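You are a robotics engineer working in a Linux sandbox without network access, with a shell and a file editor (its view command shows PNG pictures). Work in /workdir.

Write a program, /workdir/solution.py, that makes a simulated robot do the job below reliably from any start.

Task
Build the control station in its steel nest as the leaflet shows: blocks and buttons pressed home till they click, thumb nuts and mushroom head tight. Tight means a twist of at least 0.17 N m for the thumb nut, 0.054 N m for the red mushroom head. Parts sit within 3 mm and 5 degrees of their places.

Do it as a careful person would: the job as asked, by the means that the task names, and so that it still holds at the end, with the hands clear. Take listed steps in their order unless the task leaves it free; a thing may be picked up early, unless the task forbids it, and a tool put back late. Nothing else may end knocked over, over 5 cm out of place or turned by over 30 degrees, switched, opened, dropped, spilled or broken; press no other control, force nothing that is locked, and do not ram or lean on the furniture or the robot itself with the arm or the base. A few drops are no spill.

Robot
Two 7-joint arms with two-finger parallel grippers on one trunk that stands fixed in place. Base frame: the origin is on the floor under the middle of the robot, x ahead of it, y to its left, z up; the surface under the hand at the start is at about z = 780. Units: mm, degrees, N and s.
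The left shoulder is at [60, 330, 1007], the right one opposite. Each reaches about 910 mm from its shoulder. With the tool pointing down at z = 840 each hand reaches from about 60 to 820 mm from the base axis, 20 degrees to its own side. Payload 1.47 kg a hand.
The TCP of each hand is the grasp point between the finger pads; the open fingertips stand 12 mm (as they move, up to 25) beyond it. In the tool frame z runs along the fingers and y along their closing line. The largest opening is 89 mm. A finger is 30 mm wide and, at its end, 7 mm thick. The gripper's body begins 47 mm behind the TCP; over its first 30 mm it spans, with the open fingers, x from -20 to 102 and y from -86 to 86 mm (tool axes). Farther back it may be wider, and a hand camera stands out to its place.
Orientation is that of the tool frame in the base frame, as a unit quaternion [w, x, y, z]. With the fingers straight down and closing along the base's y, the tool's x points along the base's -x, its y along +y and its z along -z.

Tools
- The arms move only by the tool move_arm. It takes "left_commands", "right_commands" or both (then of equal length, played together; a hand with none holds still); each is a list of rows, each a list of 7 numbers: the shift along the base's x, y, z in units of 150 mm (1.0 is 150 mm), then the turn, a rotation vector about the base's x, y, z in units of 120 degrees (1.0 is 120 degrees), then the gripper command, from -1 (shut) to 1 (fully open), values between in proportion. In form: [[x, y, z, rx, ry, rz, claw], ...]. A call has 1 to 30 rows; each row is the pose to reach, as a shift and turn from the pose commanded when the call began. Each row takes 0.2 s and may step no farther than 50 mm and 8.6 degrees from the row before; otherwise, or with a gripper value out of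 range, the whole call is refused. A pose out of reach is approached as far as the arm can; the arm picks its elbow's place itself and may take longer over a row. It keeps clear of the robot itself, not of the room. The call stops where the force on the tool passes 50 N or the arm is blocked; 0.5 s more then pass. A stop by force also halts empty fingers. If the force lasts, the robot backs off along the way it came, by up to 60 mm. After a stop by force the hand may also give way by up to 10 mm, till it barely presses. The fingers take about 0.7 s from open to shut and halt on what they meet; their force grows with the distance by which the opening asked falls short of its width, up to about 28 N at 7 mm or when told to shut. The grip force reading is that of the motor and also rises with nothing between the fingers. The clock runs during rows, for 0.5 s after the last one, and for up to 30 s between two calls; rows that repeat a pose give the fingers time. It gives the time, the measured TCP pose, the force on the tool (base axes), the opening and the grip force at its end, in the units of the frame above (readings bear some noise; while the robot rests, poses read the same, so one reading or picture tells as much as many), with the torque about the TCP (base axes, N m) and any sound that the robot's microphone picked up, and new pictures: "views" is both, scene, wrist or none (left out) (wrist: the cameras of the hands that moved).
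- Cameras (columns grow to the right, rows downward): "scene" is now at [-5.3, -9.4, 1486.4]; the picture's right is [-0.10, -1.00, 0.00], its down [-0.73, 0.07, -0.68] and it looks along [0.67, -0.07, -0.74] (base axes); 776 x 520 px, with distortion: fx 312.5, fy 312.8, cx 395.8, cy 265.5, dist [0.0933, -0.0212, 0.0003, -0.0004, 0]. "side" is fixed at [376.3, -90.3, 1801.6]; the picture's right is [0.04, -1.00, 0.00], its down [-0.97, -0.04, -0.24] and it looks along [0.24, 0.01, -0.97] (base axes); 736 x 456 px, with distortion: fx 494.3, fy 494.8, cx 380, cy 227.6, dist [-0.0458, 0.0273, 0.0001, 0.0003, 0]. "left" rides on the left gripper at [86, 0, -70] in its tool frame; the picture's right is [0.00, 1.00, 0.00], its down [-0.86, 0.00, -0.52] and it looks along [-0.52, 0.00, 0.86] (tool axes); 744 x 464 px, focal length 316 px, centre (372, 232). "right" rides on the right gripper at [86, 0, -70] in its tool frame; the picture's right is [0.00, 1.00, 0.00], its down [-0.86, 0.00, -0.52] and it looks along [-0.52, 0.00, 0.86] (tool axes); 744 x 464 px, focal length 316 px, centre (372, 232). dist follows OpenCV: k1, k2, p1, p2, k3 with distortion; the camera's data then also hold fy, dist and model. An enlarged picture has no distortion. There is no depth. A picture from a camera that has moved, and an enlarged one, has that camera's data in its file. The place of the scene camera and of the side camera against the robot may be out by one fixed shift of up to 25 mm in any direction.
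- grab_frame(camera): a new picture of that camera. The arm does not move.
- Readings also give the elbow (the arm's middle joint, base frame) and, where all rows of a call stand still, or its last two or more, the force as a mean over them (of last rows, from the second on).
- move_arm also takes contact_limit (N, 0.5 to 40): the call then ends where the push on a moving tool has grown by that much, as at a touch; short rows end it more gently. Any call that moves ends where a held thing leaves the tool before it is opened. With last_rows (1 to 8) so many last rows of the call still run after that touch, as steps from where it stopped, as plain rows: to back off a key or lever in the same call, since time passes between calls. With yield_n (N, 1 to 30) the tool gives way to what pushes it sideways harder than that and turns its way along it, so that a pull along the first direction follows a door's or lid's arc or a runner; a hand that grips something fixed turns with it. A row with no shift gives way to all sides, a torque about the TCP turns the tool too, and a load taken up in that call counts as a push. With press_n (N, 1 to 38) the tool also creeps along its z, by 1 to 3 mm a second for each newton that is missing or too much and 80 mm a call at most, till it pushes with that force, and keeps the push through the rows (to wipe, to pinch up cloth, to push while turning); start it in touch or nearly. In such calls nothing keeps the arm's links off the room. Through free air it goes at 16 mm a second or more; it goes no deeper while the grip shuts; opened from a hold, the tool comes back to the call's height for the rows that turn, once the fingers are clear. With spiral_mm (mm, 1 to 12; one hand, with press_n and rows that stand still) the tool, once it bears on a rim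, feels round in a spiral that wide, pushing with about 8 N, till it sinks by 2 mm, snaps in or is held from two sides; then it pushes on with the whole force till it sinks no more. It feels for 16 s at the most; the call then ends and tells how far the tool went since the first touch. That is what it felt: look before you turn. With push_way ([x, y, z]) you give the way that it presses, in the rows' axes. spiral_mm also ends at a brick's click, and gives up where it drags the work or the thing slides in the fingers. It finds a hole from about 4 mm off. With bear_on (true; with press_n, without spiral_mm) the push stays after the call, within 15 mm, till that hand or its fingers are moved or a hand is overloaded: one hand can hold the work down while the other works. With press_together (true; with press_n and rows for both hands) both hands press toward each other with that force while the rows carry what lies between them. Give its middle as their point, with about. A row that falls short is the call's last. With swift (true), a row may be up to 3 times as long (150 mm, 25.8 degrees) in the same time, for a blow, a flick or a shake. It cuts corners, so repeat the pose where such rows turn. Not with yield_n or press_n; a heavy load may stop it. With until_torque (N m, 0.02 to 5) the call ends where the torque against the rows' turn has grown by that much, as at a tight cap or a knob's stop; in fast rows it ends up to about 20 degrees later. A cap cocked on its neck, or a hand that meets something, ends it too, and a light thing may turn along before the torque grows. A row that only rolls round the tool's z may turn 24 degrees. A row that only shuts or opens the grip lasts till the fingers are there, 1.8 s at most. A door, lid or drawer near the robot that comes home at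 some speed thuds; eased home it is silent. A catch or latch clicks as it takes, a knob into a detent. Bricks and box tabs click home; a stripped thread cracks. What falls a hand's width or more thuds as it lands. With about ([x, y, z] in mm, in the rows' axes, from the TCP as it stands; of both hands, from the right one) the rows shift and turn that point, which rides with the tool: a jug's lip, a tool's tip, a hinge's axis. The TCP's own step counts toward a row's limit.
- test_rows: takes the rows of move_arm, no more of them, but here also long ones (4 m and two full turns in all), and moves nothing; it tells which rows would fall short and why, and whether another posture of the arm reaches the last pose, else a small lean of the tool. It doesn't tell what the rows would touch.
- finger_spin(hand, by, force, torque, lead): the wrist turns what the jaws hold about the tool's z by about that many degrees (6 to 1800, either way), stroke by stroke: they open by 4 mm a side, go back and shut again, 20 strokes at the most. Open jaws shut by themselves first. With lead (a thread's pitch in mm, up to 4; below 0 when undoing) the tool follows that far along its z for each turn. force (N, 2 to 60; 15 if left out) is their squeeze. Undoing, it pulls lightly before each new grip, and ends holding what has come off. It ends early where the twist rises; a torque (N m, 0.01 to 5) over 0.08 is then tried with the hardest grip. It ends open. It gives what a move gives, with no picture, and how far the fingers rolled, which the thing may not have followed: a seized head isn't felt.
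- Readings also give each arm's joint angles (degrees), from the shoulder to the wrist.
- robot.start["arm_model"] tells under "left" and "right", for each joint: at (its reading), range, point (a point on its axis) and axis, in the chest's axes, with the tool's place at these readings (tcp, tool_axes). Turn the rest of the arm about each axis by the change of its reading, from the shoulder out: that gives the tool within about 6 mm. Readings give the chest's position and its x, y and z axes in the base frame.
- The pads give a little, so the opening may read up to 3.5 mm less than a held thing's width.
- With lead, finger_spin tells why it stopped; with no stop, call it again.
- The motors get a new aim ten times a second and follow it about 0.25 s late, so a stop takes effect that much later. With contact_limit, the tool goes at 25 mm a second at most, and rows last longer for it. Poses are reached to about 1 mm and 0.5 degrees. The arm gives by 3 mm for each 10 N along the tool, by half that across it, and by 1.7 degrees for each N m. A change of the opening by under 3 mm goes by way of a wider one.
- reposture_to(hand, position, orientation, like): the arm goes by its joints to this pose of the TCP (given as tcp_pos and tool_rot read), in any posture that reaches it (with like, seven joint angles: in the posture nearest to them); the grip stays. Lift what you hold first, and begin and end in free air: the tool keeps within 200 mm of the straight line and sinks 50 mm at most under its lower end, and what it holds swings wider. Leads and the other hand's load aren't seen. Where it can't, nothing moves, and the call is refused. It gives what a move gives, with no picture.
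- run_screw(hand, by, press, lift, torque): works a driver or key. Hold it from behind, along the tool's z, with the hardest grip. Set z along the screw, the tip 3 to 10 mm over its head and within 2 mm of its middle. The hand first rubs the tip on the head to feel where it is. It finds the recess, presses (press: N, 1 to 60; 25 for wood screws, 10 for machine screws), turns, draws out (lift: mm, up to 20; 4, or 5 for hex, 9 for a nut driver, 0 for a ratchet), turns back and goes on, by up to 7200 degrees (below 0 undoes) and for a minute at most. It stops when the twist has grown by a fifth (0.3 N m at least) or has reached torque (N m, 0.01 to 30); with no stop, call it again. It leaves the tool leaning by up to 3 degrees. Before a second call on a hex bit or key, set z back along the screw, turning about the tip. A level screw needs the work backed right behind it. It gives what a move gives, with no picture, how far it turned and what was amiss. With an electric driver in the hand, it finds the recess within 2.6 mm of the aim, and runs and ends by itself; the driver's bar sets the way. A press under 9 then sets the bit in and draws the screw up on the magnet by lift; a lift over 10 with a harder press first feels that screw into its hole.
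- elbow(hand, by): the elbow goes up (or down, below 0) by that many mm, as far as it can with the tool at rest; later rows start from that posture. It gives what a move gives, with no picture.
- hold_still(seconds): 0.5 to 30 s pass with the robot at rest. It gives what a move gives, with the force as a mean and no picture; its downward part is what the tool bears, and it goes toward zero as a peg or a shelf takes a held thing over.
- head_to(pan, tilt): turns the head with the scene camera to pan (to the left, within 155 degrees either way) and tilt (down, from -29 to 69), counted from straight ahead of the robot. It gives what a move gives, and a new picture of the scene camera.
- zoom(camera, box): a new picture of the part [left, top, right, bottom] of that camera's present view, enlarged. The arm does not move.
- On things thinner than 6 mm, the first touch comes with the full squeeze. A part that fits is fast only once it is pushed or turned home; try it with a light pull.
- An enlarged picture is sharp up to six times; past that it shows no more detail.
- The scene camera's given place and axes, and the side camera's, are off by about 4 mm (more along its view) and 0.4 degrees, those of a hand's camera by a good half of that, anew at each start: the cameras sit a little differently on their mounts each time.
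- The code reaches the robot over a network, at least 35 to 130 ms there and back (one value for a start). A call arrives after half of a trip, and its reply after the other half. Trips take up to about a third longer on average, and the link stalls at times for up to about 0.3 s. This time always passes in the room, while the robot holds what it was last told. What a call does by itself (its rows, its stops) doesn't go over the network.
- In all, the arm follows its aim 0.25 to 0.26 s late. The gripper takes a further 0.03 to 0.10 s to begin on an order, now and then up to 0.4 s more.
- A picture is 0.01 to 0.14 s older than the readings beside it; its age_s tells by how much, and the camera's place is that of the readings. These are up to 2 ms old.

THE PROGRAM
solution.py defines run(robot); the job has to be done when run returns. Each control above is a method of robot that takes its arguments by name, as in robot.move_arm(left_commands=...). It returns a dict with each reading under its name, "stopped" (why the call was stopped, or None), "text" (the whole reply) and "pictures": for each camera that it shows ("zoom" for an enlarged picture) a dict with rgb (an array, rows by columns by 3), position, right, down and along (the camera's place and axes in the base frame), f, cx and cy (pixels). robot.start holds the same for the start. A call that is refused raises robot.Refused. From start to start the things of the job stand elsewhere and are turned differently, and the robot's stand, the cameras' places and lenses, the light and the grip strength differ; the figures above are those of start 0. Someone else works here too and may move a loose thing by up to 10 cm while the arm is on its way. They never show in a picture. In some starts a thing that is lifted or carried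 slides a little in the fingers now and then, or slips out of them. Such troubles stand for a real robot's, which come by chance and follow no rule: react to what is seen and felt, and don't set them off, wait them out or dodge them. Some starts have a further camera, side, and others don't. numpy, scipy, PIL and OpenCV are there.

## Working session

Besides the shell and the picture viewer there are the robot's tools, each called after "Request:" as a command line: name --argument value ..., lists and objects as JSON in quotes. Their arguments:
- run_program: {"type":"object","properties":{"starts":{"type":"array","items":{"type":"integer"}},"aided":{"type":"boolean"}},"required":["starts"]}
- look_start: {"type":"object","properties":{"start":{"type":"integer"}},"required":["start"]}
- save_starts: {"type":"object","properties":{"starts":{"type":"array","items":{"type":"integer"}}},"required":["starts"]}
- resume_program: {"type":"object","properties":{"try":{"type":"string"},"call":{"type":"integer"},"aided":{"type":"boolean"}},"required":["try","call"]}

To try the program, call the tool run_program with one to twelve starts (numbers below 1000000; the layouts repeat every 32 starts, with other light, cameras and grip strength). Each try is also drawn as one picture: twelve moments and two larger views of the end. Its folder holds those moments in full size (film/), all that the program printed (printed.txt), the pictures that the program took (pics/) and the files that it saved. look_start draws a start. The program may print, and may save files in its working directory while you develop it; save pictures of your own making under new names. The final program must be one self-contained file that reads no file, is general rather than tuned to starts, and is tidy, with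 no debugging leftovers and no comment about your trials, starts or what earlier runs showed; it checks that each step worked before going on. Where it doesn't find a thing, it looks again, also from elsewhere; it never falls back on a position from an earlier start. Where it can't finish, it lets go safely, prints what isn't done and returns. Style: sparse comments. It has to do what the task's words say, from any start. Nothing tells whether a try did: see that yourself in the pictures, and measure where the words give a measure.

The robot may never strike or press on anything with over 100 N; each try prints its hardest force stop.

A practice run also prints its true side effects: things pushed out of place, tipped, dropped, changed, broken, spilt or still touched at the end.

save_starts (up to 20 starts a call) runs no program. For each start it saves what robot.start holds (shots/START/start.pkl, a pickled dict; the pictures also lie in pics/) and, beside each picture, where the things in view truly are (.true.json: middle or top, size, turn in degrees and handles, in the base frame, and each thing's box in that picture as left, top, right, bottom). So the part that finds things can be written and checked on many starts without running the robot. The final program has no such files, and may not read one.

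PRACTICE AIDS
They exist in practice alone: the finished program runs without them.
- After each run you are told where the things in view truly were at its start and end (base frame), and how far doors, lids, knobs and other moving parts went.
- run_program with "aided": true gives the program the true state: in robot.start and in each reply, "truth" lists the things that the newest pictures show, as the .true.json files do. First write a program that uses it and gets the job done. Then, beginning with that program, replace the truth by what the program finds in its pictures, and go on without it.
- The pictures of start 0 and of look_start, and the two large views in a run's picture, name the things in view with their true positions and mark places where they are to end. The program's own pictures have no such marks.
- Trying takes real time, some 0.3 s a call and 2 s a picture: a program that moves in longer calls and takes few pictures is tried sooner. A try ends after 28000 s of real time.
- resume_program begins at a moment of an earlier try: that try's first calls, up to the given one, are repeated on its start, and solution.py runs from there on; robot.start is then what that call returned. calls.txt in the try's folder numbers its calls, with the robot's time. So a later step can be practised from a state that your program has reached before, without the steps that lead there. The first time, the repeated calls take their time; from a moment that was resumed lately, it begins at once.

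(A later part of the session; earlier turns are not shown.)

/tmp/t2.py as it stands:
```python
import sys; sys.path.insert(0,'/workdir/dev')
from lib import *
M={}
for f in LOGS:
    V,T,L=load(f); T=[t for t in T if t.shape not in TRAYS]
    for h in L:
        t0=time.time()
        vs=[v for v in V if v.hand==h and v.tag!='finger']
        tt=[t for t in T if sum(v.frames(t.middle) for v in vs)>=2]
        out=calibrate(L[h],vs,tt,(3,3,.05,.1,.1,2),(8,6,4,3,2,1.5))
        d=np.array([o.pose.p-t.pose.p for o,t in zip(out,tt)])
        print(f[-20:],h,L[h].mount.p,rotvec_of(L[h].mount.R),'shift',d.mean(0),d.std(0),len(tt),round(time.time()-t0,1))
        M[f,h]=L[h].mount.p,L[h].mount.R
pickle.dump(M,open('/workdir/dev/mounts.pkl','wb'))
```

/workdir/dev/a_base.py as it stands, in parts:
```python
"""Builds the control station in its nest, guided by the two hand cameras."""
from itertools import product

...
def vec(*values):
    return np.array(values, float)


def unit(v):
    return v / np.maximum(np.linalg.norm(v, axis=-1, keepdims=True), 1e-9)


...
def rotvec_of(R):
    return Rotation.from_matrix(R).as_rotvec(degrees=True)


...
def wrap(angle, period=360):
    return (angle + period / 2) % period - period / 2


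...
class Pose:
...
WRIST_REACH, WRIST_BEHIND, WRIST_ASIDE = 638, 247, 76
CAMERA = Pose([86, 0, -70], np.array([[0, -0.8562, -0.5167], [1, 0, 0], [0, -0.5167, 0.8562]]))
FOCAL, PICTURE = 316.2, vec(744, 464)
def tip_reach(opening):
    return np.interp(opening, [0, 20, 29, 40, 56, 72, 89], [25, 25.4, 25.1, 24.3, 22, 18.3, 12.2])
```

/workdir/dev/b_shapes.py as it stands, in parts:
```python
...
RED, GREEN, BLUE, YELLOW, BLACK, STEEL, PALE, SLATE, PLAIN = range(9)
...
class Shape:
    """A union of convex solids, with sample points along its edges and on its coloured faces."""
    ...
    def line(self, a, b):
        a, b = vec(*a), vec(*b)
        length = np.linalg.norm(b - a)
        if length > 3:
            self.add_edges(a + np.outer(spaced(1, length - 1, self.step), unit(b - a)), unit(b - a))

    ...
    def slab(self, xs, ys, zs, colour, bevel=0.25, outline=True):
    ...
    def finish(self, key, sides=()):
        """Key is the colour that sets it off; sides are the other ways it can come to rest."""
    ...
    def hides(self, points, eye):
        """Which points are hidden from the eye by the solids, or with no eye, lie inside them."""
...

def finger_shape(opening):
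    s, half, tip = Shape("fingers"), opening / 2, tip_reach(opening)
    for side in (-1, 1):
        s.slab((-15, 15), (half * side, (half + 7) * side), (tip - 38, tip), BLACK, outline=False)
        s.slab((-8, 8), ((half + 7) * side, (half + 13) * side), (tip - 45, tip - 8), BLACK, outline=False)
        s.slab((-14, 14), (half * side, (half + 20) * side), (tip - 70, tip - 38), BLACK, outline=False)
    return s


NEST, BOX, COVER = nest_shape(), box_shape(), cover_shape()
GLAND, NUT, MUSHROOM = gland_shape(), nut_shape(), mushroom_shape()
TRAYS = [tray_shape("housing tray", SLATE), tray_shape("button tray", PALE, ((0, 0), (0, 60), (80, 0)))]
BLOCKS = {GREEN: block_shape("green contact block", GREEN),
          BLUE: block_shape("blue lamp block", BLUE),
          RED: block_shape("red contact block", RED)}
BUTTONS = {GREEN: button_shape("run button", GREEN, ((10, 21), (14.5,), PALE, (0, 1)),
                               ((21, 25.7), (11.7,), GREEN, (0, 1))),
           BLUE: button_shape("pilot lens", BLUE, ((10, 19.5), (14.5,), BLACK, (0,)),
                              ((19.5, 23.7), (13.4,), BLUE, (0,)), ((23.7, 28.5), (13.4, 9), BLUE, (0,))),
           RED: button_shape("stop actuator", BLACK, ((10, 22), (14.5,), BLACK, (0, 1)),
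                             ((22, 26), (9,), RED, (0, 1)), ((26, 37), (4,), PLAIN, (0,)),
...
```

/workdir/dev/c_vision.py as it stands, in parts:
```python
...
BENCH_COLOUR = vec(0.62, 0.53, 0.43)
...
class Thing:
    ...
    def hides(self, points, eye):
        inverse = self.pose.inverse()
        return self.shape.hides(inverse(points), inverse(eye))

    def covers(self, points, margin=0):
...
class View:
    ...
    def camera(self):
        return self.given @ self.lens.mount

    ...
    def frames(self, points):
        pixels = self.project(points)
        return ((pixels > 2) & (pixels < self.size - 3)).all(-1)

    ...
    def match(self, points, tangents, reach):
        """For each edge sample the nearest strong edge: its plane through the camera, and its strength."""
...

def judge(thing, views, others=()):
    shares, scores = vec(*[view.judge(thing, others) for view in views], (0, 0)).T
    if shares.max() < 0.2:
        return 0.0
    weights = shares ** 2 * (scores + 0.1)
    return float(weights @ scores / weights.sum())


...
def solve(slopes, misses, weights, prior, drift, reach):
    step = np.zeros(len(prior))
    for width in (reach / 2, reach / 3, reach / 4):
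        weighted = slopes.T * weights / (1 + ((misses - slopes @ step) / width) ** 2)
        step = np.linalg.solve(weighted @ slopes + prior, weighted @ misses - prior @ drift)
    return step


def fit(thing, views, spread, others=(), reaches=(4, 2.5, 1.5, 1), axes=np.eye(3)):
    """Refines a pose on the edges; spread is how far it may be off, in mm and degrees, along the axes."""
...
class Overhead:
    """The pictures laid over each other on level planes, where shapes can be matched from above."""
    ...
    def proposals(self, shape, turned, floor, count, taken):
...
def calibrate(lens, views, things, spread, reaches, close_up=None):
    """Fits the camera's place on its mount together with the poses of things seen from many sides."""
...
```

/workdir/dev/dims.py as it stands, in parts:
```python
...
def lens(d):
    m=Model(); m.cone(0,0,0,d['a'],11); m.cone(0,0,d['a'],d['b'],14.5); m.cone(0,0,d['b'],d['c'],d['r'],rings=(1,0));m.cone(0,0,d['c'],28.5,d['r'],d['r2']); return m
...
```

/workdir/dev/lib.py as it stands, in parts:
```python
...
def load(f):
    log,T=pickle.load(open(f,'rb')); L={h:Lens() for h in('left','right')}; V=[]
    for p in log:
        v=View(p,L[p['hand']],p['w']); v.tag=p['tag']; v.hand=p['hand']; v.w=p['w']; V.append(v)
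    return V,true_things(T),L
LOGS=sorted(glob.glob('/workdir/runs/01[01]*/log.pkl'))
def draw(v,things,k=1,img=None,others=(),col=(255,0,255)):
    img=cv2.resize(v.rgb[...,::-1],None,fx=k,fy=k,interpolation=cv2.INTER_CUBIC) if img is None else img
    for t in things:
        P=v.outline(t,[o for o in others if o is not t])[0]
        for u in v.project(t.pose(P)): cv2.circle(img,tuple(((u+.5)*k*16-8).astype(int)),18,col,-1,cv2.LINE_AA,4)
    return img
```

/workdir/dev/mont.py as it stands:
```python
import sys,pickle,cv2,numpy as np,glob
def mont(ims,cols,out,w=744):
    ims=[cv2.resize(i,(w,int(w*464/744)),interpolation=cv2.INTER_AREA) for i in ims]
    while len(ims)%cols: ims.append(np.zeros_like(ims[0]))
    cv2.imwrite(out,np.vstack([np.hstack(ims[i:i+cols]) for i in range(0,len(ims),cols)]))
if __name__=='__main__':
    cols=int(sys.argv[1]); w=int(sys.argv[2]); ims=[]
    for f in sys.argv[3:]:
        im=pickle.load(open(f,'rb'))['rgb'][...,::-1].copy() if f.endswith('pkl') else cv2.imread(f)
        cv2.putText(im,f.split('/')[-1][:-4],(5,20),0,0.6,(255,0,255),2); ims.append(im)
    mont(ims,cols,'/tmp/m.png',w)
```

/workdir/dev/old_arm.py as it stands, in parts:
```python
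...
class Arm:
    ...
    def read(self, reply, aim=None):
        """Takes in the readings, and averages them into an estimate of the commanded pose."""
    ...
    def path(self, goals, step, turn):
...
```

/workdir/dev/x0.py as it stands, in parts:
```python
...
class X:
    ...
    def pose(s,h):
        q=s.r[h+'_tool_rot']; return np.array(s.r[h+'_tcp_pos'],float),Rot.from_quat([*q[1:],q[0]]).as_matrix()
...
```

```bash
cd /workdir; cat > /tmp/t3.py <<'E'
import sys; sys.path.insert(0,'/workdir/dev')
from lib import *
A=[];b=[]
for k,f in enumerate(LOGS):
    log,T=pickle.load(open(f,'rb'))
    for p in log:
        if p['tag']=='survey': continue
        j=2*k+(p['hand']=='right'); R=np.c_[p['right'],p['down'],p['along']]@CAMERA.R.T
        row=np.zeros((3,3+6*len(LOGS))); row[:,:3]=R; row[:,3+3*j:6+3*j]=np.eye(3); A.append(row); b.append(p['position']-p['tcp']-R@[86,0,-70])
A=np.vstack(A);b=np.concatenate(b); x=np.linalg.solve(A.T@A+np.diag([0,0,1e3]+[1e-6]*(A.shape[1]-3)),A.T@b); print(x[:3],x[3:].reshape(-1,6),(A@x-b).std())
E=[]
for f in LOGS:
    log,T=pickle.load(open(f,'rb'))
    E+=[rotvec_of(p['R'].T@np.c_[p['right'],p['down'],p['along']]@CAMERA.R.T) for p in log if p['tag']=='finger']
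np.set_printoptions(precision=3);print(np.mean(E,0),np.std(E,0))
for s in (3,0,1,11,14,5,8):
    S=pickle.load(open(f'/workdir/shots/{s}/start.pkl','rb'))
    print(s,[(np.array(S['pictures'][h]['position'])-S[h+'_tcp_pos']-TOOL_DOWN@[86,0,-70]).round(1) for h in('left','right')],S['left_tool_rot'],S['chest position'])
print(S['arm_model']['left'])
E
python3 /tmp/t3.py
```

```text
[-0.34  0.01  0.  ] [[-0.13  0.43  0.02 -0.2   1.53  1.84]
 [ 0.43  0.08  0.06  1.45 -0.21  1.67]
 [-0.03  0.22 -0.1  -0.03  1.53  1.85]
 [-0.15 -0.42  0.12 -0.94 -1.28  1.97]
 [ 0.38 -0.09  0.06  1.91 -0.39  2.07]
 [ 0.28 -0.2   0.18  1.16 -0.67  1.55]
 [-0.06 -0.25  0.25 -0.54 -1.1   1.34]] 0.16752944050270127
[ 0.019 -0.013 -0.003] [0.079 0.066 0.073]
3 [array([ 0.2,  0.5, -0.1]), array([-0.1,  1.9,  1.8])] [0.0, 0.0, 1.0, 0.0] [-0.0, -0.1, 1006.8]
0 [array([ 0.6, -0.2, -0.1]), array([ 1.9, -0.2,  1.6])] [0.0, 0.0, 1.0, 0.0] [-0.2, -0.0, 1007.0]
1 [array([0.2, 0. , 0.3]), array([0. , 1.6, 1.6])] [0.0, 0.0, 1.0, 0.0] [-0.1, 0.0, 1007.3]
11 [array([ 0.1, -0.3,  0.3]), array([-0.6, -1.3,  1.8])] [0.0, 0.0, 1.0, 0.0] [-0.0, -0.1, 1006.9]
14 [array([0.7, 0. , 0.1]), array([ 2. , -0.2,  2. ])] [0.0, 0.0, 1.0, 0.0] [0.1, -0.0, 1007.2]
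5 [array([ 0.7, -0.1, -0.1]), array([ 1.4, -0.6,  1.3])] [0.0, 0.0, 1.0, 0.0] [-0.0, 0.1, 1007.0]
8 [array([ 0.3, -0.3,  0.2]), array([-0.2, -0.9,  1.4])] [0.0, 0.0, 1.0, 0.0] [-0.1, 0.1, 1006.9]
{'at': [77.5, -38.05, -42.6, 118.38, -24.69, 91.41, -139.05], 'range': [[-175.0, 175.0], [-116.0, 118.0], [-175.0, 175.0], [-3.0, 181.0], [-175.0, 175.0], [-95.0, 178.0], [-175.0, 175.0]], 'point': [[60.0, 330.0, 0.0], [60.0, 330.0, 0.0], [20.9, 506.3, 230.7], [62.2, 484.3, 254.5], [340.7, 285.6, 333.5], [340.7, 285.6, 333.5], [398.2, 235.8, 236.5]], 'axis': [[0.0, 0.0, -1.0], [0.9763, 0.2165, 0.0], [0.1334, -0.6018, -0.7874], [0.6032, 0.6797, -0.4172], [-0.7553, 0.655, -0.0249], [0.6552, 0.7555, 0.0003], [-0.0004, 0.0, 1.0]], 'slides': [False, False, False, False, False, False, False], 'tcp': [398.3, 235.8, 86.7], 'tool_axes': [[-1.0, -0.0003, -0.0004], [-0.0003, 1.0, 0.0], [0.0004, 0.0, -1.0]]}
```

```bash
cd /workdir; sed -i 's/CAMERA = Pose(\[86, 0, -70\]/CAMERA = Pose([85.7, 0, -70]/' dev/a_base.py; python3 - <<'E'
s=open('/workdir/dev/lib.py').read()
s=s.replace("""    for p in log:
        v=View""","""    off={h:np.median([p['position']-Pose(p['tcp'],p['R'])(CAMERA.p) for p in log if p['hand']==h],0) for h in L}
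    for p in log:
        p['position']=p['position']-off[p['hand']]
        v=View""")
open('/workdir/dev/lib.py','w').write(s)
E
python3 /tmp/t2.py
cat > /tmp/t4.py <<'E'
import sys; sys.path.insert(0,'/workdir/dev')
from lib import *
M=pickle.load(open('/workdir/dev/mounts.pkl','rb')); ims=[]
for f in LOGS[:3]:
    V,T,L=load(f)
    for h in L: L[h].mount=Pose(*M[f,h])
    for v in V:
        if v.tag=='finger' and 50<v.w<60:
            s=Shape('f',1.5); half,tip=v.w/2,tip_reach(v.w)
            for side in(-1,1):
                s.slab((-15, 15), (half * side, (half + 7) * side), (tip - 38, tip), BLACK,0)
                s.slab((-8, 8), ((half + 7) * side, (half + 13) * side), (tip - 45, tip - 8), BLACK,0)
            v.rgb=(255*(v.rgb/255)**.6).astype(np.uint8); ims.append(draw(v,[Thing(s,v.tool)],2))
mont(ims[:4],2,'/tmp/m.png',960)
E
python3 /tmp/t4.py
```

```text
s/010_start3/log.pkl left [ 0.18  1.31 -3.82] [-0.03  0.01 -0.17] shift [ 0.32 -0.61 -0.  ] [0.29 0.4  0.01] 11 7.3
s/010_start3/log.pkl right [-5.17  1.   -0.7 ] [ 0.13 -0.04  0.19] shift [ 0.33 -0.3  -0.  ] [0.33 0.08 0.  ] 8 2.7
s/011_start0/log.pkl left [-1.7  -2.31 -1.64] [ 0.13 -0.45 -0.16] shift [ 0.06 -0.63  0.  ] [0.36 0.62 0.01] 6 4.6
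s/011_start0/log.pkl right [-2.08  1.24  2.63] [-0.04 -0.03  0.04] shift [-0.1  -0.22  0.  ] [0.26 0.25 0.01] 11 5.1
s/011_start1/log.pkl left [0.95 1.63 2.32] [-0.24  0.03 -0.29] shift [ 0.4  -0.67  0.  ] [0.48 0.34 0.02] 8 5.1
s/011_start1/log.pkl right [ 0.6  -1.01  0.08] [ 0.19  0.14 -0.11] shift [ 0.3  -0.57  0.  ] [0.38 0.55 0.01] 10 4.2
/011_start11/log.pkl left [-0.64  0.1   0.08] [-0.2  -0.11  0.07] shift [ 0.37 -0.73 -0.  ] [0.51 0.38 0.02] 11 7.5
/011_start11/log.pkl right [-1.83 -0.3   1.91] [-0.04 -0.1   0.14] shift [ 0.14 -0.09  0.  ] [0.39 0.4  0.  ] 8 2.4
/011_start14/log.pkl left [-2.27 -0.02 -3.25] [ 0.04 -0.09  0.14] shift [ 0.04 -0.53 -0.  ] [0.27 0.34 0.01] 10 7.2
/011_start14/log.pkl right [0.09 0.12 3.12] [-0.07  0.1   0.32] shift [-0.1  -0.37  0.  ] [0.28 0.24 0.01] 6 2.0
s/011_start5/log.pkl left [ 0.91  1.13 -4.19] [ 0.03 -0.05  0.09] shift [ 0.65 -0.22 -0.  ] [0.5  0.53 0.02] 8 5.5
s/011_start5/log.pkl right [ 0.18  1.74 -1.27] [-0.04 -0.07  0.09] shift [ 0.76  0.06 -0.  ] [0.45 0.19 0.02] 10 4.5
s/011_start8/log.pkl left [ 1.72 -0.96 -5.11] [ 0.06  0.13 -0.19] shift [ 0.97 -0.14 -0.  ] [0.58 0.67 0.01] 13 7.7
s/011_start8/log.pkl right [ 0.15  1.7  -0.75] [ 0.14 -0.12 -0.27] shift [ 0.09  0.07 -0.  ] [0.2  0.35 0.  ] 8 2.4
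```

View /tmp/m.png

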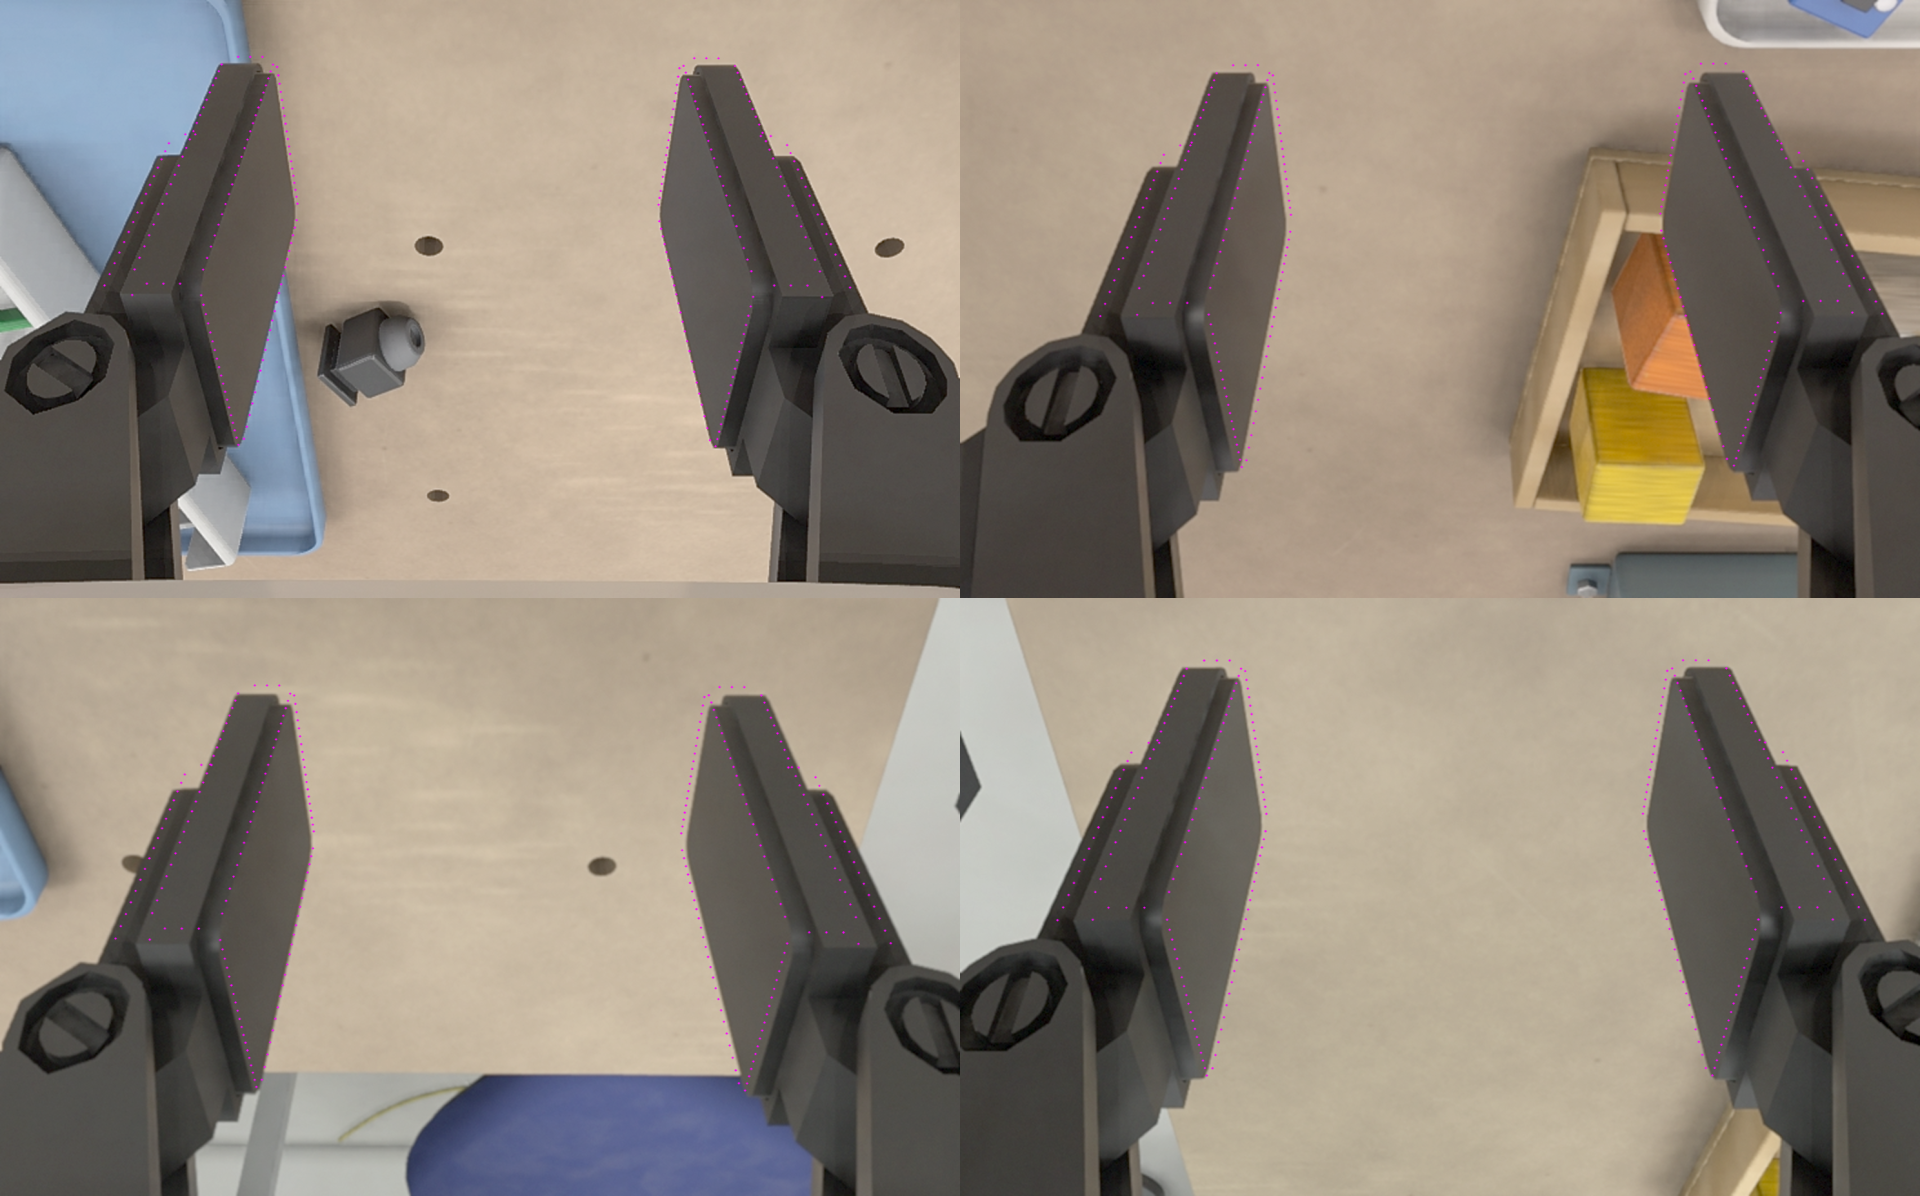

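```bash
cd /workdir; cat > /tmp/t5.py <<'E'
import sys; sys.path.insert(0,'/workdir/dev')
from lib import *
M=pickle.load(open('/workdir/dev/mounts.pkl','rb')); R={}
def lines(half,tip): return [((15,half+8,tip-34),(15,half+8,tip-4),(0,1,0)),((15,half+3,tip-1),(15,half+7,tip-1),(0,0,1)),((-11,half,tip-1),(11,half,tip-1),(0,0,1)),((-14,half,tip-33),(-14,half,tip-4),(1,0,0)),((8,half+13.5,tip-36),(8,half+13.5,tip-14),(0,1,0)),((8,half+10,tip-10),(8,half+13,tip-10),(0,0,1))]
for f in LOGS:
    V,T,L=load(f)
    for h in L: L[h].mount=Pose(*M[f,h])
    for v in V:
        if v.tag!='finger': continue
        w=min((89,56,24),key=lambda a:abs(a-v.w)); row=[v.w]
        for a,b,d in lines(w/2,tip_reach(w)):
            for side in(-1,1):
                S=vec(1,side,1); A,B,D=vec(*a)*S,vec(*b)*S,vec(*d)*S
                P=v.tool(A+np.linspace(0,1,12)[:,None]*(B-A)); t=np.tile(v.tool.R@unit(B-A),(12,1))
                pl,st=v.match(P,t,1.5); r=((v.camera.p-P)*pl).sum(1)/(pl@v.tool.R@D)
                row.append(np.median(r[st>.5]) if (st>.5).sum()>3 else np.nan)
        R.setdefault(w,[]).append(row)
for w in R: print(w); print(np.array(R[w])); print(np.nanmean(R[w],0),'\n',np.nanstd(R[w],0))
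E
python3 /tmp/t5.py
```

```text
89
[[88.8   0.04 -0.03 -0.37 -0.44 -0.29  0.02 -0.54 -0.99  0.28  0.12  0.03  0.61]
 [88.7   0.02 -0.5  -0.48 -0.95 -1.28 -0.31  0.56 -1.26  0.71 -0.13  0.64  0.76]
 [89.3   0.11  0.13 -0.91 -0.67 -0.8  -1.28 -0.58  0.42  0.15 -0.12   nan   nan]
 [89.1  -0.07 -0.1  -0.41 -0.37 -0.61 -0.35 -0.07 -0.57  0.48  0.24   nan   nan]
 [88.9  -0.04  0.03 -0.82 -0.64 -0.91 -0.63 -0.32 -0.38  0.3   0.29   nan  0.97]
 [88.9   0.13  0.07 -0.43 -0.51 -0.34 -0.44 -0.41 -0.57  0.22  0.19  0.33  1.  ]
 [88.9  -0.16 -0.05 -0.59 -0.46 -0.62 -0.62 -0.59 -0.35  0.42 -0.26  0.     nan]
 [88.8  -0.09  0.46 -0.85 -0.7  -1.05 -1.33 -0.28  0.37  0.52  0.73   nan   nan]
 [88.8  -0.25 -0.24 -0.83 -0.71 -0.91 -0.71 -0.35 -0.46  0.42  0.41  0.27   nan]
 [88.6   0.17  0.11 -0.29 -0.46 -0.88 -0.41  0.21 -0.57  0.05  0.36   nan  0.77]
 [88.7  -0.04 -0.33 -0.54 -0.25 -0.03 -0.1  -0.92 -0.63  0.17  0.41 -0.19 -0.26]
 [88.6  -0.25 -0.05 -0.22 -0.24 -0.08 -0.07 -0.54 -0.62  0.33  0.28   nan  0.62]
 [88.6  -0.55 -0.04 -1.08 -0.6  -0.51 -1.1  -1.07  0.2   0.07  0.67 -0.05  0.26]
 [88.7  -0.03 -0.28 -0.62 -0.65 -0.31  0.02 -0.64 -1.07  0.19 -0.03  0.61 -0.07]]
[88.81 -0.07 -0.06 -0.6  -0.55 -0.61 -0.52 -0.4  -0.46  0.31  0.22  0.2   0.52] 
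 [0.19 0.18 0.22 0.25 0.19 0.36 0.44 0.41 0.48 0.18 0.28 0.29 0.42]
56
[[56.   -0.62 -0.68 -0.54 -0.58 -0.49 -0.09 -0.46 -1.05  0.34  0.24 -0.95 -1.35]
 [55.9  -0.31 -0.74 -0.67 -1.01 -2.01 -0.2   1.1  -1.4   0.71  0.05 -1.93   nan]
 [56.   -0.74 -0.24 -0.91 -0.78 -0.79 -1.69 -0.78  0.63  0.24  0.65  0.14  0.05]
 [55.6  -0.36 -0.58 -0.53 -0.46 -1.03 -0.46  0.04 -0.62  0.52  0.25 -1.72  0.64]
 [55.7  -0.41 -0.57 -1.01 -0.76 -1.03 -0.81 -0.21 -0.42  0.41  0.33  0.43 -0.12]
 [56.2  -0.54 -0.74 -0.54 -0.55 -0.62 -0.26 -0.31 -0.61  0.33  0.21 -1.74 -0.43]
 [56.3  -0.47 -0.38 -0.66 -0.53 -0.7  -0.79 -0.63 -0.35  0.44  0.57 -0.46 -1.23]
 [56.   -0.42 -0.14 -0.84 -0.77 -1.07 -1.63 -0.47  0.42  0.49  0.74  0.45   nan]
 [56.   -0.51 -0.48 -0.85 -0.8  -1.1  -0.87 -0.35 -0.49  0.43  0.44   nan -0.51]
 [55.9  -0.18 -0.5  -0.33 -0.5  -1.23 -0.46  0.38 -0.74  0.75  0.41 -1.13   nan]
 [56.   -0.64 -0.55 -0.51 -0.41 -0.11 -0.33 -1.   -0.6   0.27  0.44  0.3  -1.66]
 [56.   -0.52 -0.57 -0.31 -0.31 -0.27 -0.28 -0.54 -0.61  0.39  0.31 -1.55  0.22]
 [56.1  -0.7  -0.33 -0.93 -0.8  -0.42 -1.66 -1.37  0.57  0.17  0.66  0.22  0.62]
 [56.   -0.53 -0.77 -0.75 -0.61 -0.67  0.03 -0.49 -1.25  0.34  0.09 -0.49  0.95]]
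[55.98 -0.5  -0.52 -0.67 -0.64 -0.82 -0.68 -0.36 -0.47  0.42  0.38 -0.65 -0.26] 
 [0.17 0.15 0.18 0.21 0.19 0.46 0.57 0.57 0.6  0.16 0.21 0.87 0.83]
24
[[23.8  -0.76 -0.85 -0.43 -0.51 -1.    0.06  0.07 -1.25  0.42  0.33 -1.99 -1.87]
 [23.8  -0.57 -0.91 -0.68 -0.81 -5.11  0.33  4.65 -2.1   0.7   0.14 -2.02   nan]
 [23.8  -0.89 -0.52 -0.82 -0.74 -0.34 -2.47 -1.42  1.62  0.26  0.64   nan   nan]
 [23.9  -0.59 -0.83 -0.43 -0.39 -1.93 -0.22  1.04 -0.8   0.57  0.28 -1.82 -1.97]
 [23.9  -0.67 -0.85 -0.79 -0.72 -1.73 -0.85  0.26 -0.23  0.49  0.36   nan -2.09]
 [24.1  -0.73 -0.82 -0.49 -0.48 -0.97 -0.72  0.07 -0.27  0.39  0.32 -1.75 -1.91]
 [23.9  -0.73 -0.67 -0.53 -0.49 -0.61 -0.88 -0.8  -0.19  0.47  0.54   nan -1.88]
 [24.   -0.76 -0.5  -0.74 -0.68 -0.6  -2.23 -1.01  1.02  0.43  0.65   nan   nan]
 [23.9  -0.75 -0.74 -0.75 -0.73 -1.43 -0.87  0.08 -0.43  0.47  0.44   nan -2.05]
 [24.1  -0.52 -0.78 -0.32 -0.38 -1.87  0.03  1.12 -1.3   0.67  0.39 -1.73 -2.05]
 [24.1  -0.81 -0.76 -0.4  -0.33  0.07 -0.48 -1.19 -0.3   0.35  0.46 -2.   -1.72]
 [24.   -0.75 -0.8  -0.21 -0.24 -0.27 -0.25 -0.36 -0.57  0.42  0.36 -1.6  -1.85]
 [24.   -0.93 -0.57 -0.88 -0.74  0.05 -3.06 -1.92  2.21  0.25  0.67   nan -2.06]
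 [23.9  -0.69 -0.93 -0.6  -0.8  -1.35  0.48  0.19 -1.61  0.44  0.21 -1.94 -1.93]]
[23.94 -0.73 -0.75 -0.58 -0.57 -1.22 -0.8   0.06 -0.3   0.45  0.41 -1.86 -1.94] 
 [0.1  0.11 0.13 0.2  0.19 1.26 1.04 1.53 1.16 0.12 0.16 0.14 0.11]
```

```bash
cd /workdir; python3 - <<'E'
s=open('/workdir/dev/b_shapes.py').read()
s=s.replace('''(tip - 70, tip - 38), BLACK, outline=False)
    return s
''','''(tip - 70, tip - 38), BLACK, outline=False)
        s.line((15, (half + 7.95) * side, tip - 35), (15, (half + 7.95) * side, tip - 3))
        s.line((15, (half + 2) * side, tip - 1.57), (15, (half + 8) * side, tip - 1.57))
        s.line((-12, half * side, tip - 1.56), (12, half * side, tip - 1.56))
        s.line((-14.43, half * side, tip - 34), (-14.43, half * side, tip - 3))
        s.line((8, (half + 13.75) * side, tip - 37), (8, (half + 13.75) * side, tip - 13))
    return s.finish(BLACK)
''').replace('''def finger_shape(opening):
    s, half, tip = Shape("fingers"),''','''@lru_cache(None)
def finger_shape(opening):
    s, half, tip = Shape("fingers"),''').replace("(tip - 38, tip), BLACK","(tip - 38, tip - 1.5), BLACK").replace("(tip - 45, tip - 8)","(tip - 45, tip - 11)").replace("s.slab((-15, 15), (half","s.slab((-14.5, 15), (half")
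open('/workdir/dev/b_shapes.py','w').write(s)
s=open('/workdir/dev/a_base.py').read()
s=s.replace("from itertools import product","from functools import lru_cache\nfrom itertools import product")
open('/workdir/dev/a_base.py','w').write(s)
s=open('/workdir/dev/c_vision.py').read()
s=s.replace('''        inverse = self.pose.inverse()
        return self.shape.hides(inverse(points), inverse(eye))
''','''        hidden = np.linalg.norm(np.cross(unit(points - eye), self.middle - eye), axis=1) < self.shape.radius
        if hidden.any():
            inverse = self.pose.inverse()
            hidden[hidden] = self.shape.hides(inverse(points[hidden]), inverse(eye))
        return hidden
''').replace("finger_shape(opening)","finger_shape(round(opening))")
s=s.replace('''def judge(thing, views, others=()):''','''def showing(thing, views, most):
    """The views that hold most of the thing, nearest first."""
    corners = thing.pose(thing.shape.corners)
    shares = [view.frames(corners).mean() for view in views]
    ranks = [np.linalg.norm(view.camera.p - thing.middle) - 600 * share for view, share in zip(views, shares)]
    return [views[i] for i in np.argsort(ranks)[:most] if shares[i] > 0 or len(views) <= most]


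def judge(thing, views, others=()):''')
s+='''

def balance(lens, views):
    """Takes the commonest colour in the pictures for the bench's."""
    rgb = np.vstack([view.smooth[::8, ::8].reshape(-1, 3) ** 2 for view in views]) + 0.01
    ratios = np.log(rgb[:, [0, 2]] / rgb[:, [1]])
    wood = (ratios[:, 0] - ratios[:, 1] > 0.18) & (ratios[:, 0] - ratios[:, 1] < 0.7) & (rgb[:, 1] > 0.2)
    lens.gain = BENCH_COLOUR / np.median(rgb[wood if wood.mean() > 0.1 else slice(None)], axis=0)


def stereo_points(first, second):
    """Points of the scene from two views side by side."""
    base = second.camera.p - first.camera.p
    if base @ first.camera.R[:, 0] < 0:
        return stereo_points(second, first)
    across = unit(base)
    down = unit(np.cross(first.camera.R[:, 2], across))
    axes, focal, margin = np.c_[across, down, np.cross(across, down)], first.focal, 256
    matrix = first.matrix + [[0, 0, margin], [0, 0, 0], [0, 0, 0]]
    size = int(first.size[0]) + margin, int(first.size[1])
    left, right = [cv2.warpPerspective(view.rgb, matrix @ axes.T @ view.camera.R @ np.linalg.inv(view.matrix), size)
                   for view in (first, second)]
    matcher = cv2.StereoSGBM_create(32, margin - 32, 5, 600, 2400, 1, 31, 12, 150, 2)
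    disparity = matcher.compute(left, right) / 16
    filled = [cv2.erode((image.max(2) > 0).astype(np.uint8), np.ones((9, 9))) for image in (left, right)]
    grey = cv2.GaussianBlur(left.astype(np.float32), (0, 0), 1)
    textured = abs(cv2.Sobel(grey, cv2.CV_32F, 1, 0)).max(2) > 20
    v, u = np.nonzero(textured & (disparity > 32) & (filled[0] > 0))
    d = disparity[v, u]
    both = filled[1][v, (u - d).astype(int).clip(0)] > 0
    rays = np.c_[u, v, np.ones(len(u))] @ np.linalg.inv(matrix).T @ axes.T
    return (first.camera.p + rays * (focal * np.linalg.norm(base) / d)[:, None])[both]
'''
open('/workdir/dev/c_vision.py','w').write(s)
E
cat > /tmp/t6.py <<'E'
import sys; sys.path.insert(0,'/workdir/dev')
from lib import *
M=pickle.load(open('/workdir/dev/mounts.pkl','rb'))
def err(a,b): 
    P=vec([0,10,110],[0,-20,170],[0,-100,350]); return np.linalg.norm(a(a.inverse()(P))-b(a.inverse()(P)),axis=1)
for f in LOGS[int(sys.argv[1]):int(sys.argv[2])]:
    V,T,L=load(f); S=[v for v in V if v.tag=='survey']; print(f)
    for h in L:
        fv=[v for v in V if v.hand==h and v.tag=='finger'][0]; fv.fingers=Thing(finger_shape(89),fv.tool)
        calibrate(L[h],[],[],(),(8,6,4,2.5,1.5,1),fv); balance(L[h],[v for v in S if v.hand==h])
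        print(h,err(L[h].mount,Pose(*M[f,h])),L[h].gain)
    t0=time.time(); O=Overhead(S,(330,-560),(900,660)); found=[]
    for shape,n in [(NEST,1),(COVER,1),(BOX,1),(TRAYS[0],1),(TRAYS[1],1),(MUSHROOM,1),*[(b,1) for b in BLOCKS.values()],*[(b,1) for b in BUTTONS.values()],(NUT,2),(GLAND,2)]:
        t1=time.time(); big=[t for t in found if t.shape not in TRAYS]
        P=O.proposals(shape,np.eye(3),780 if shape in TRAYS+[NEST] else 782,3+2*n,[] if shape in TRAYS else big); t2=time.time(); out=[]
        for s,p in P:
            th=Thing(shape,p); th=fit(th,showing(th,S,4 if shape.radius<50 else 8),(4,4,2,1,1,10),big,(5,3,2))
            tt=[t for t in T if t.shape is shape]; t=min(tt,key=lambda t:np.linalg.norm(t.middle-th.middle)) if tt else th
            out.append((th.score,s,th,np.linalg.norm(t.middle-th.middle),wrap(t.pose.yaw-th.pose.yaw,360/shape.symmetry) if shape.symmetry else 0))
        out.sort(key=lambda o:-o[0]); found+=[o[2] for o in out[:n]]
        print('%-20s'%shape.name,' | '.join('%.2f %.2f d%.1f y%.0f'%(o[0],o[1],o[3],o[4]) for o in out),'t %.1f %.1f'%(t2-t1,time.time()-t2))
    print(time.time()-t0)
E
python3 /tmp/t6.py 0 3
```

```text
/workdir/runs/010_start3/log.pkl
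left [0.48 0.45 0.44] [1.02 1.03 1.  ]
right [3.98 4.11 7.92] [0.99 1.01 1.02]
nest                 0.83 0.81 d0.7 y-0 | 0.12 0.51 d22.9 y14 | 0.12 0.58 d50.6 y17 | 0.11 0.61 d38.9 y18 | 0.07 0.44 d594.3 y-123 t 4.8 0.7
cover                0.75 0.75 d0.8 y0 | 0.07 0.36 d68.9 y110 | 0.07 0.36 d23.9 y-33 | 0.04 0.34 d307.1 y-12 | 0.03 0.40 d657.9 y-48 t 3.1 0.8
box                  0.72 0.90 d0.8 y-0 | 0.10 0.34 d24.3 y-7 | 0.05 0.34 d424.0 y13 | 0.02 0.34 d980.5 y124 | 0.01 0.40 d849.4 y-40 t 4.3 2.0
housing tray         0.18 0.79 d10.4 y-12 | 0.18 0.75 d19.8 y9 | 0.09 0.80 d20.6 y-25 | 0.07 0.74 d24.1 y62 | 0.05 0.64 d56.0 y62 t 1.0 1.2
button tray          0.17 0.92 d2.5 y170 | 0.12 0.80 d42.6 y175 | 0.10 0.61 d78.9 y-1 | 0.06 0.66 d90.5 y-74 | 0.06 0.67 d62.1 y-150 t 1.4 0.9
mushroom head        0.77 0.75 d10.2 y0 | 0.21 0.59 d228.2 y0 | 0.18 0.60 d576.6 y0 | 0.14 0.53 d599.9 y0 | 0.12 0.56 d219.4 y0 t 0.0 0.4
green contact block  0.08 0.58 d294.0 y-59 | 0.07 0.63 d397.5 y32 | 0.06 0.68 d400.8 y19 | 0.02 0.63 d398.0 y1 | 0.01 0.50 d404.0 y12 t 1.3 0.4
blue lamp block      0.21 0.64 d397.6 y-23 | 0.20 0.65 d410.3 y-44 | 0.17 0.57 d399.8 y-39 | 0.12 0.57 d442.1 y-36 | 0.07 0.60 d430.5 y-26 t 0.3 0.3
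red contact block    0.07 0.57 d367.4 y-28 | 0.06 0.60 d340.3 y-23 | 0.03 0.57 d330.7 y77 | 0.02 0.58 d357.3 y39 | 0.02 0.56 d425.3 y-57 t 0.3 0.4
run button           0.14 0.58 d158.5 y0 | 0.11 0.64 d4.2 y0 | 0.00 0.50 d138.5 y0 | 0.00 0.50 d67.2 y0 | 0.00 0.50 d67.1 y0 t 0.2 0.5
pilot lens           0.51 0.49 d7.6 y0 | 0.02 0.48 d309.3 y0 | 0.02 0.48 d315.1 y0 | 0.02 0.49 d367.0 y0 | 0.01 0.48 d379.8 y0 t 0.3 0.4
stop actuator        0.01 0.50 d548.2 y0 | 0.01 0.50 d542.6 y0 | 0.01 0.50 d515.0 y0 | 0.01 0.50 d515.1 y0 | 0.01 0.50 d515.8 y0 t 0.0 0.5
thumb nut            0.88 0.92 d1.3 y0 | 0.45 0.71 d315.2 y0 | 0.21 0.56 d455.8 y0 | 0.18 0.58 d287.7 y0 | 0.17 0.56 d446.8 y0 | 0.17 0.64 d380.4 y0 | 0.14 0.56 d168.0 y0 t 0.1 0.4
gland                0.81 0.96 d1.4 y0 | 0.81 0.83 d0.7 y-0 | 0.20 0.78 d732.8 y103 | 0.20 0.78 d234.3 y20 | 0.16 0.88 d852.2 y133 | 0.11 0.80 d221.5 y15 | 0.11 0.80 d214.8 y14 t 0.6 0.7
27.487454414367676
/workdir/runs/011_start0/log.pkl
left [0.56 0.48 1.22] [1.   0.96 0.95]
right [4.33 4.85 8.76] [0.97 0.92 0.91]
nest                 0.42 0.65 d5.5 y1 | 0.38 0.55 d19.2 y0 | 0.21 0.36 d36.2 y-2 | 0.06 0.40 d53.1 y37 | 0.04 0.35 d43.6 y-35 t 3.4 0.7
cover                0.47 0.73 d2.2 y-1 | 0.04 0.34 d28.9 y-40 | 0.03 0.31 d69.0 y-111 | 0.03 0.31 d43.3 y-63 | 0.02 0.31 d52.9 y77 t 2.5 0.7
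box                  0.38 0.81 d2.6 y1 | 0.12 0.36 d24.5 y5 | 0.10 0.33 d23.8 y5 | 0.02 0.25 d792.9 y110 | 0.01 0.23 d816.7 y-154 t 3.3 1.6
housing tray         0.39 0.75 d5.5 y-1 | 0.07 0.52 d53.3 y66 | 0.07 0.58 d36.2 y-38 | 0.07 0.52 d49.7 y58 | 0.06 0.52 d52.7 y-50 t 0.8 1.1
button tray          0.14 0.87 d5.6 y170 | 0.08 0.79 d47.3 y171 | 0.07 0.70 d56.6 y-102 | 0.06 0.69 d115.2 y14 | 0.03 0.79 d38.2 y178 t 1.2 0.8
mushroom head        0.46 0.58 d11.8 y0 | 0.31 0.53 d8.5 y0 | 0.29 0.65 d258.6 y0 | 0.27 0.60 d250.0 y0 | 0.11 0.35 d120.9 y0 t 0.0 0.3
green contact block  0.05 0.65 d346.6 y-6 | 0.05 0.69 d322.9 y-85 | 0.03 0.50 d275.4 y-90 | 0.02 0.50 d283.2 y-84 | 0.02 0.50 d283.7 y-73 t 1.1 0.2
blue lamp block      0.04 0.50 d162.6 y5 | 0.04 0.50 d162.8 y5 | 0.03 0.50 d158.8 y-7 | 0.03 0.50 d161.6 y-2 | 0.03 0.50 d148.6 y9 t 0.3 0.2
red contact block    0.04 0.50 d302.0 y85 | 0.04 0.50 d299.7 y85 | 0.03 0.50 d297.5 y84 | 0.03 0.50 d295.6 y85 | 0.02 0.57 d194.6 y61 t 0.3 0.3
run button           0.42 0.65 d8.1 y0 | 0.15 0.57 d115.4 y0 | 0.08 0.60 d443.3 y0 | 0.01 0.50 d172.5 y0 | 0.00 0.50 d137.4 y0 t 0.2 0.4
pilot lens           0.04 0.50 d232.8 y0 | 0.03 0.50 d235.5 y0 | 0.03 0.50 d235.3 y0 | 0.03 0.50 d239.8 y0 | 0.03 0.50 d237.8 y0 t 0.3 0.3
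stop actuator        0.01 0.50 d384.7 y0 | 0.01 0.50 d383.2 y0 | 0.01 0.50 d383.2 y0 | 0.01 0.50 d384.5 y0 | 0.01 0.50 d382.4 y0 t 0.0 0.6
thumb nut            0.58 0.47 d8.7 y0 | 0.24 0.64 d266.0 y0 | 0.22 0.58 d277.7 y0 | 0.19 0.57 d263.6 y0 | 0.16 0.48 d7.3 y0 | 0.11 0.30 d382.9 y0 | 0.03 0.32 d414.0 y0 t 0.2 0.5
gland                0.58 0.86 d3.9 y2 | 0.30 0.78 d605.5 y1 | 0.22 0.66 d311.7 y179 | 0.20 0.70 d197.7 y94 | 0.19 0.70 d199.7 y-87 | 0.19 0.70 d571.7 y166 | 0.17 0.69 d334.1 y-177 t 0.8 0.6
22.82144570350647
/workdir/runs/011_start1/log.pkl
left [4.4  4.46 6.28] [0.98 0.94 0.91]
right [0.22 0.25 0.57] [1.12 1.07 1.11]
nest                 0.49 0.81 d4.0 y1 | 0.07 0.42 d276.3 y168 | 0.07 0.44 d319.3 y140 | 0.03 0.47 d263.5 y-171 | 0.02 0.58 d445.5 y-139 t 3.6 0.6
cover                0.32 0.56 d3.6 y0 | 0.07 0.33 d484.1 y-15 | 0.04 0.34 d483.3 y-27 | 0.04 0.50 d819.9 y117 | 0.02 0.34 d329.2 y-158 t 2.8 0.7
box                  0.28 0.42 d7.0 y-1 | 0.04 0.33 d417.3 y-177 | 0.04 0.33 d422.1 y-174 | 0.01 0.28 d379.8 y-82 | 0.01 0.45 d817.5 y110 t 4.3 1.9
housing tray         0.38 0.75 d4.6 y2 | 0.13 0.56 d28.0 y87 | 0.10 0.56 d37.6 y86 | 0.06 0.55 d56.2 y62 | 0.05 0.54 d44.3 y58 t 1.0 1.3
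button tray          0.32 0.93 d3.5 y179 | 0.22 0.94 d10.4 y-8 | 0.21 0.93 d8.0 y176 | 0.05 0.77 d58.0 y157 | 0.05 0.77 d71.6 y21 t 1.3 0.9
mushroom head        0.81 0.98 d1.8 y0 | 0.31 0.68 d606.1 y0 | 0.31 0.72 d217.2 y0 | 0.19 0.62 d624.8 y0 | 0.19 0.62 d624.6 y0 t 0.0 0.3
green contact block  0.54 0.63 d1.4 y-1 | 0.05 0.63 d330.6 y88 | 0.05 0.68 d392.4 y-19 | 0.03 0.55 d329.5 y-14 | 0.01 0.60 d382.9 y-14 t 1.3 0.5
blue lamp block      0.59 0.73 d1.7 y-1 | 0.20 0.65 d335.0 y68 | 0.20 0.63 d332.9 y61 | 0.18 0.64 d355.6 y56 | 0.12 0.61 d374.4 y67 t 0.3 0.3
red contact block    0.17 0.54 d3.1 y-47 | 0.04 0.55 d106.9 y-67 | 0.04 0.61 d167.5 y60 | 0.03 0.57 d86.7 y73 | 0.03 0.53 d122.3 y-59 t 0.3 0.6
run button           0.64 0.88 d3.6 y0 | 0.09 0.51 d314.8 y0 | 0.01 0.50 d106.1 y0 | 0.01 0.50 d111.9 y0 | 0.00 0.50 d105.1 y0 t 0.3 0.5
pilot lens           0.25 0.53 d3.2 y0 | 0.18 0.48 d341.6 y0 | 0.16 0.51 d370.1 y0 | 0.02 0.49 d287.7 y0 | 0.01 0.49 d354.3 y0 t 0.3 0.5
stop actuator        0.62 0.58 d0.9 y0 | 0.02 0.51 d490.4 y0 | 0.01 0.50 d500.9 y0 | 0.01 0.52 d536.1 y0 | 0.01 0.50 d500.6 y0 t 0.0 0.4
thumb nut            0.75 0.82 d1.0 y0 | 0.62 0.63 d1.8 y0 | 0.25 0.66 d460.6 y0 | 0.25 0.61 d190.4 y0 | 0.24 0.63 d383.9 y0 | 0.21 0.64 d481.4 y0 | 0.12 0.61 d182.8 y0 t 0.1 0.6
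gland                0.28 0.86 d730.6 y2 | 0.24 0.84 d569.0 y-180 | 0.22 0.74 d673.2 y-169 | 0.14 0.78 d190.3 y-177 | 0.11 0.95 d386.5 y90 | 0.10 0.83 d353.9 y88 | 0.09 0.77 d369.5 y-83 t 0.9 0.6
26.405221223831177
```

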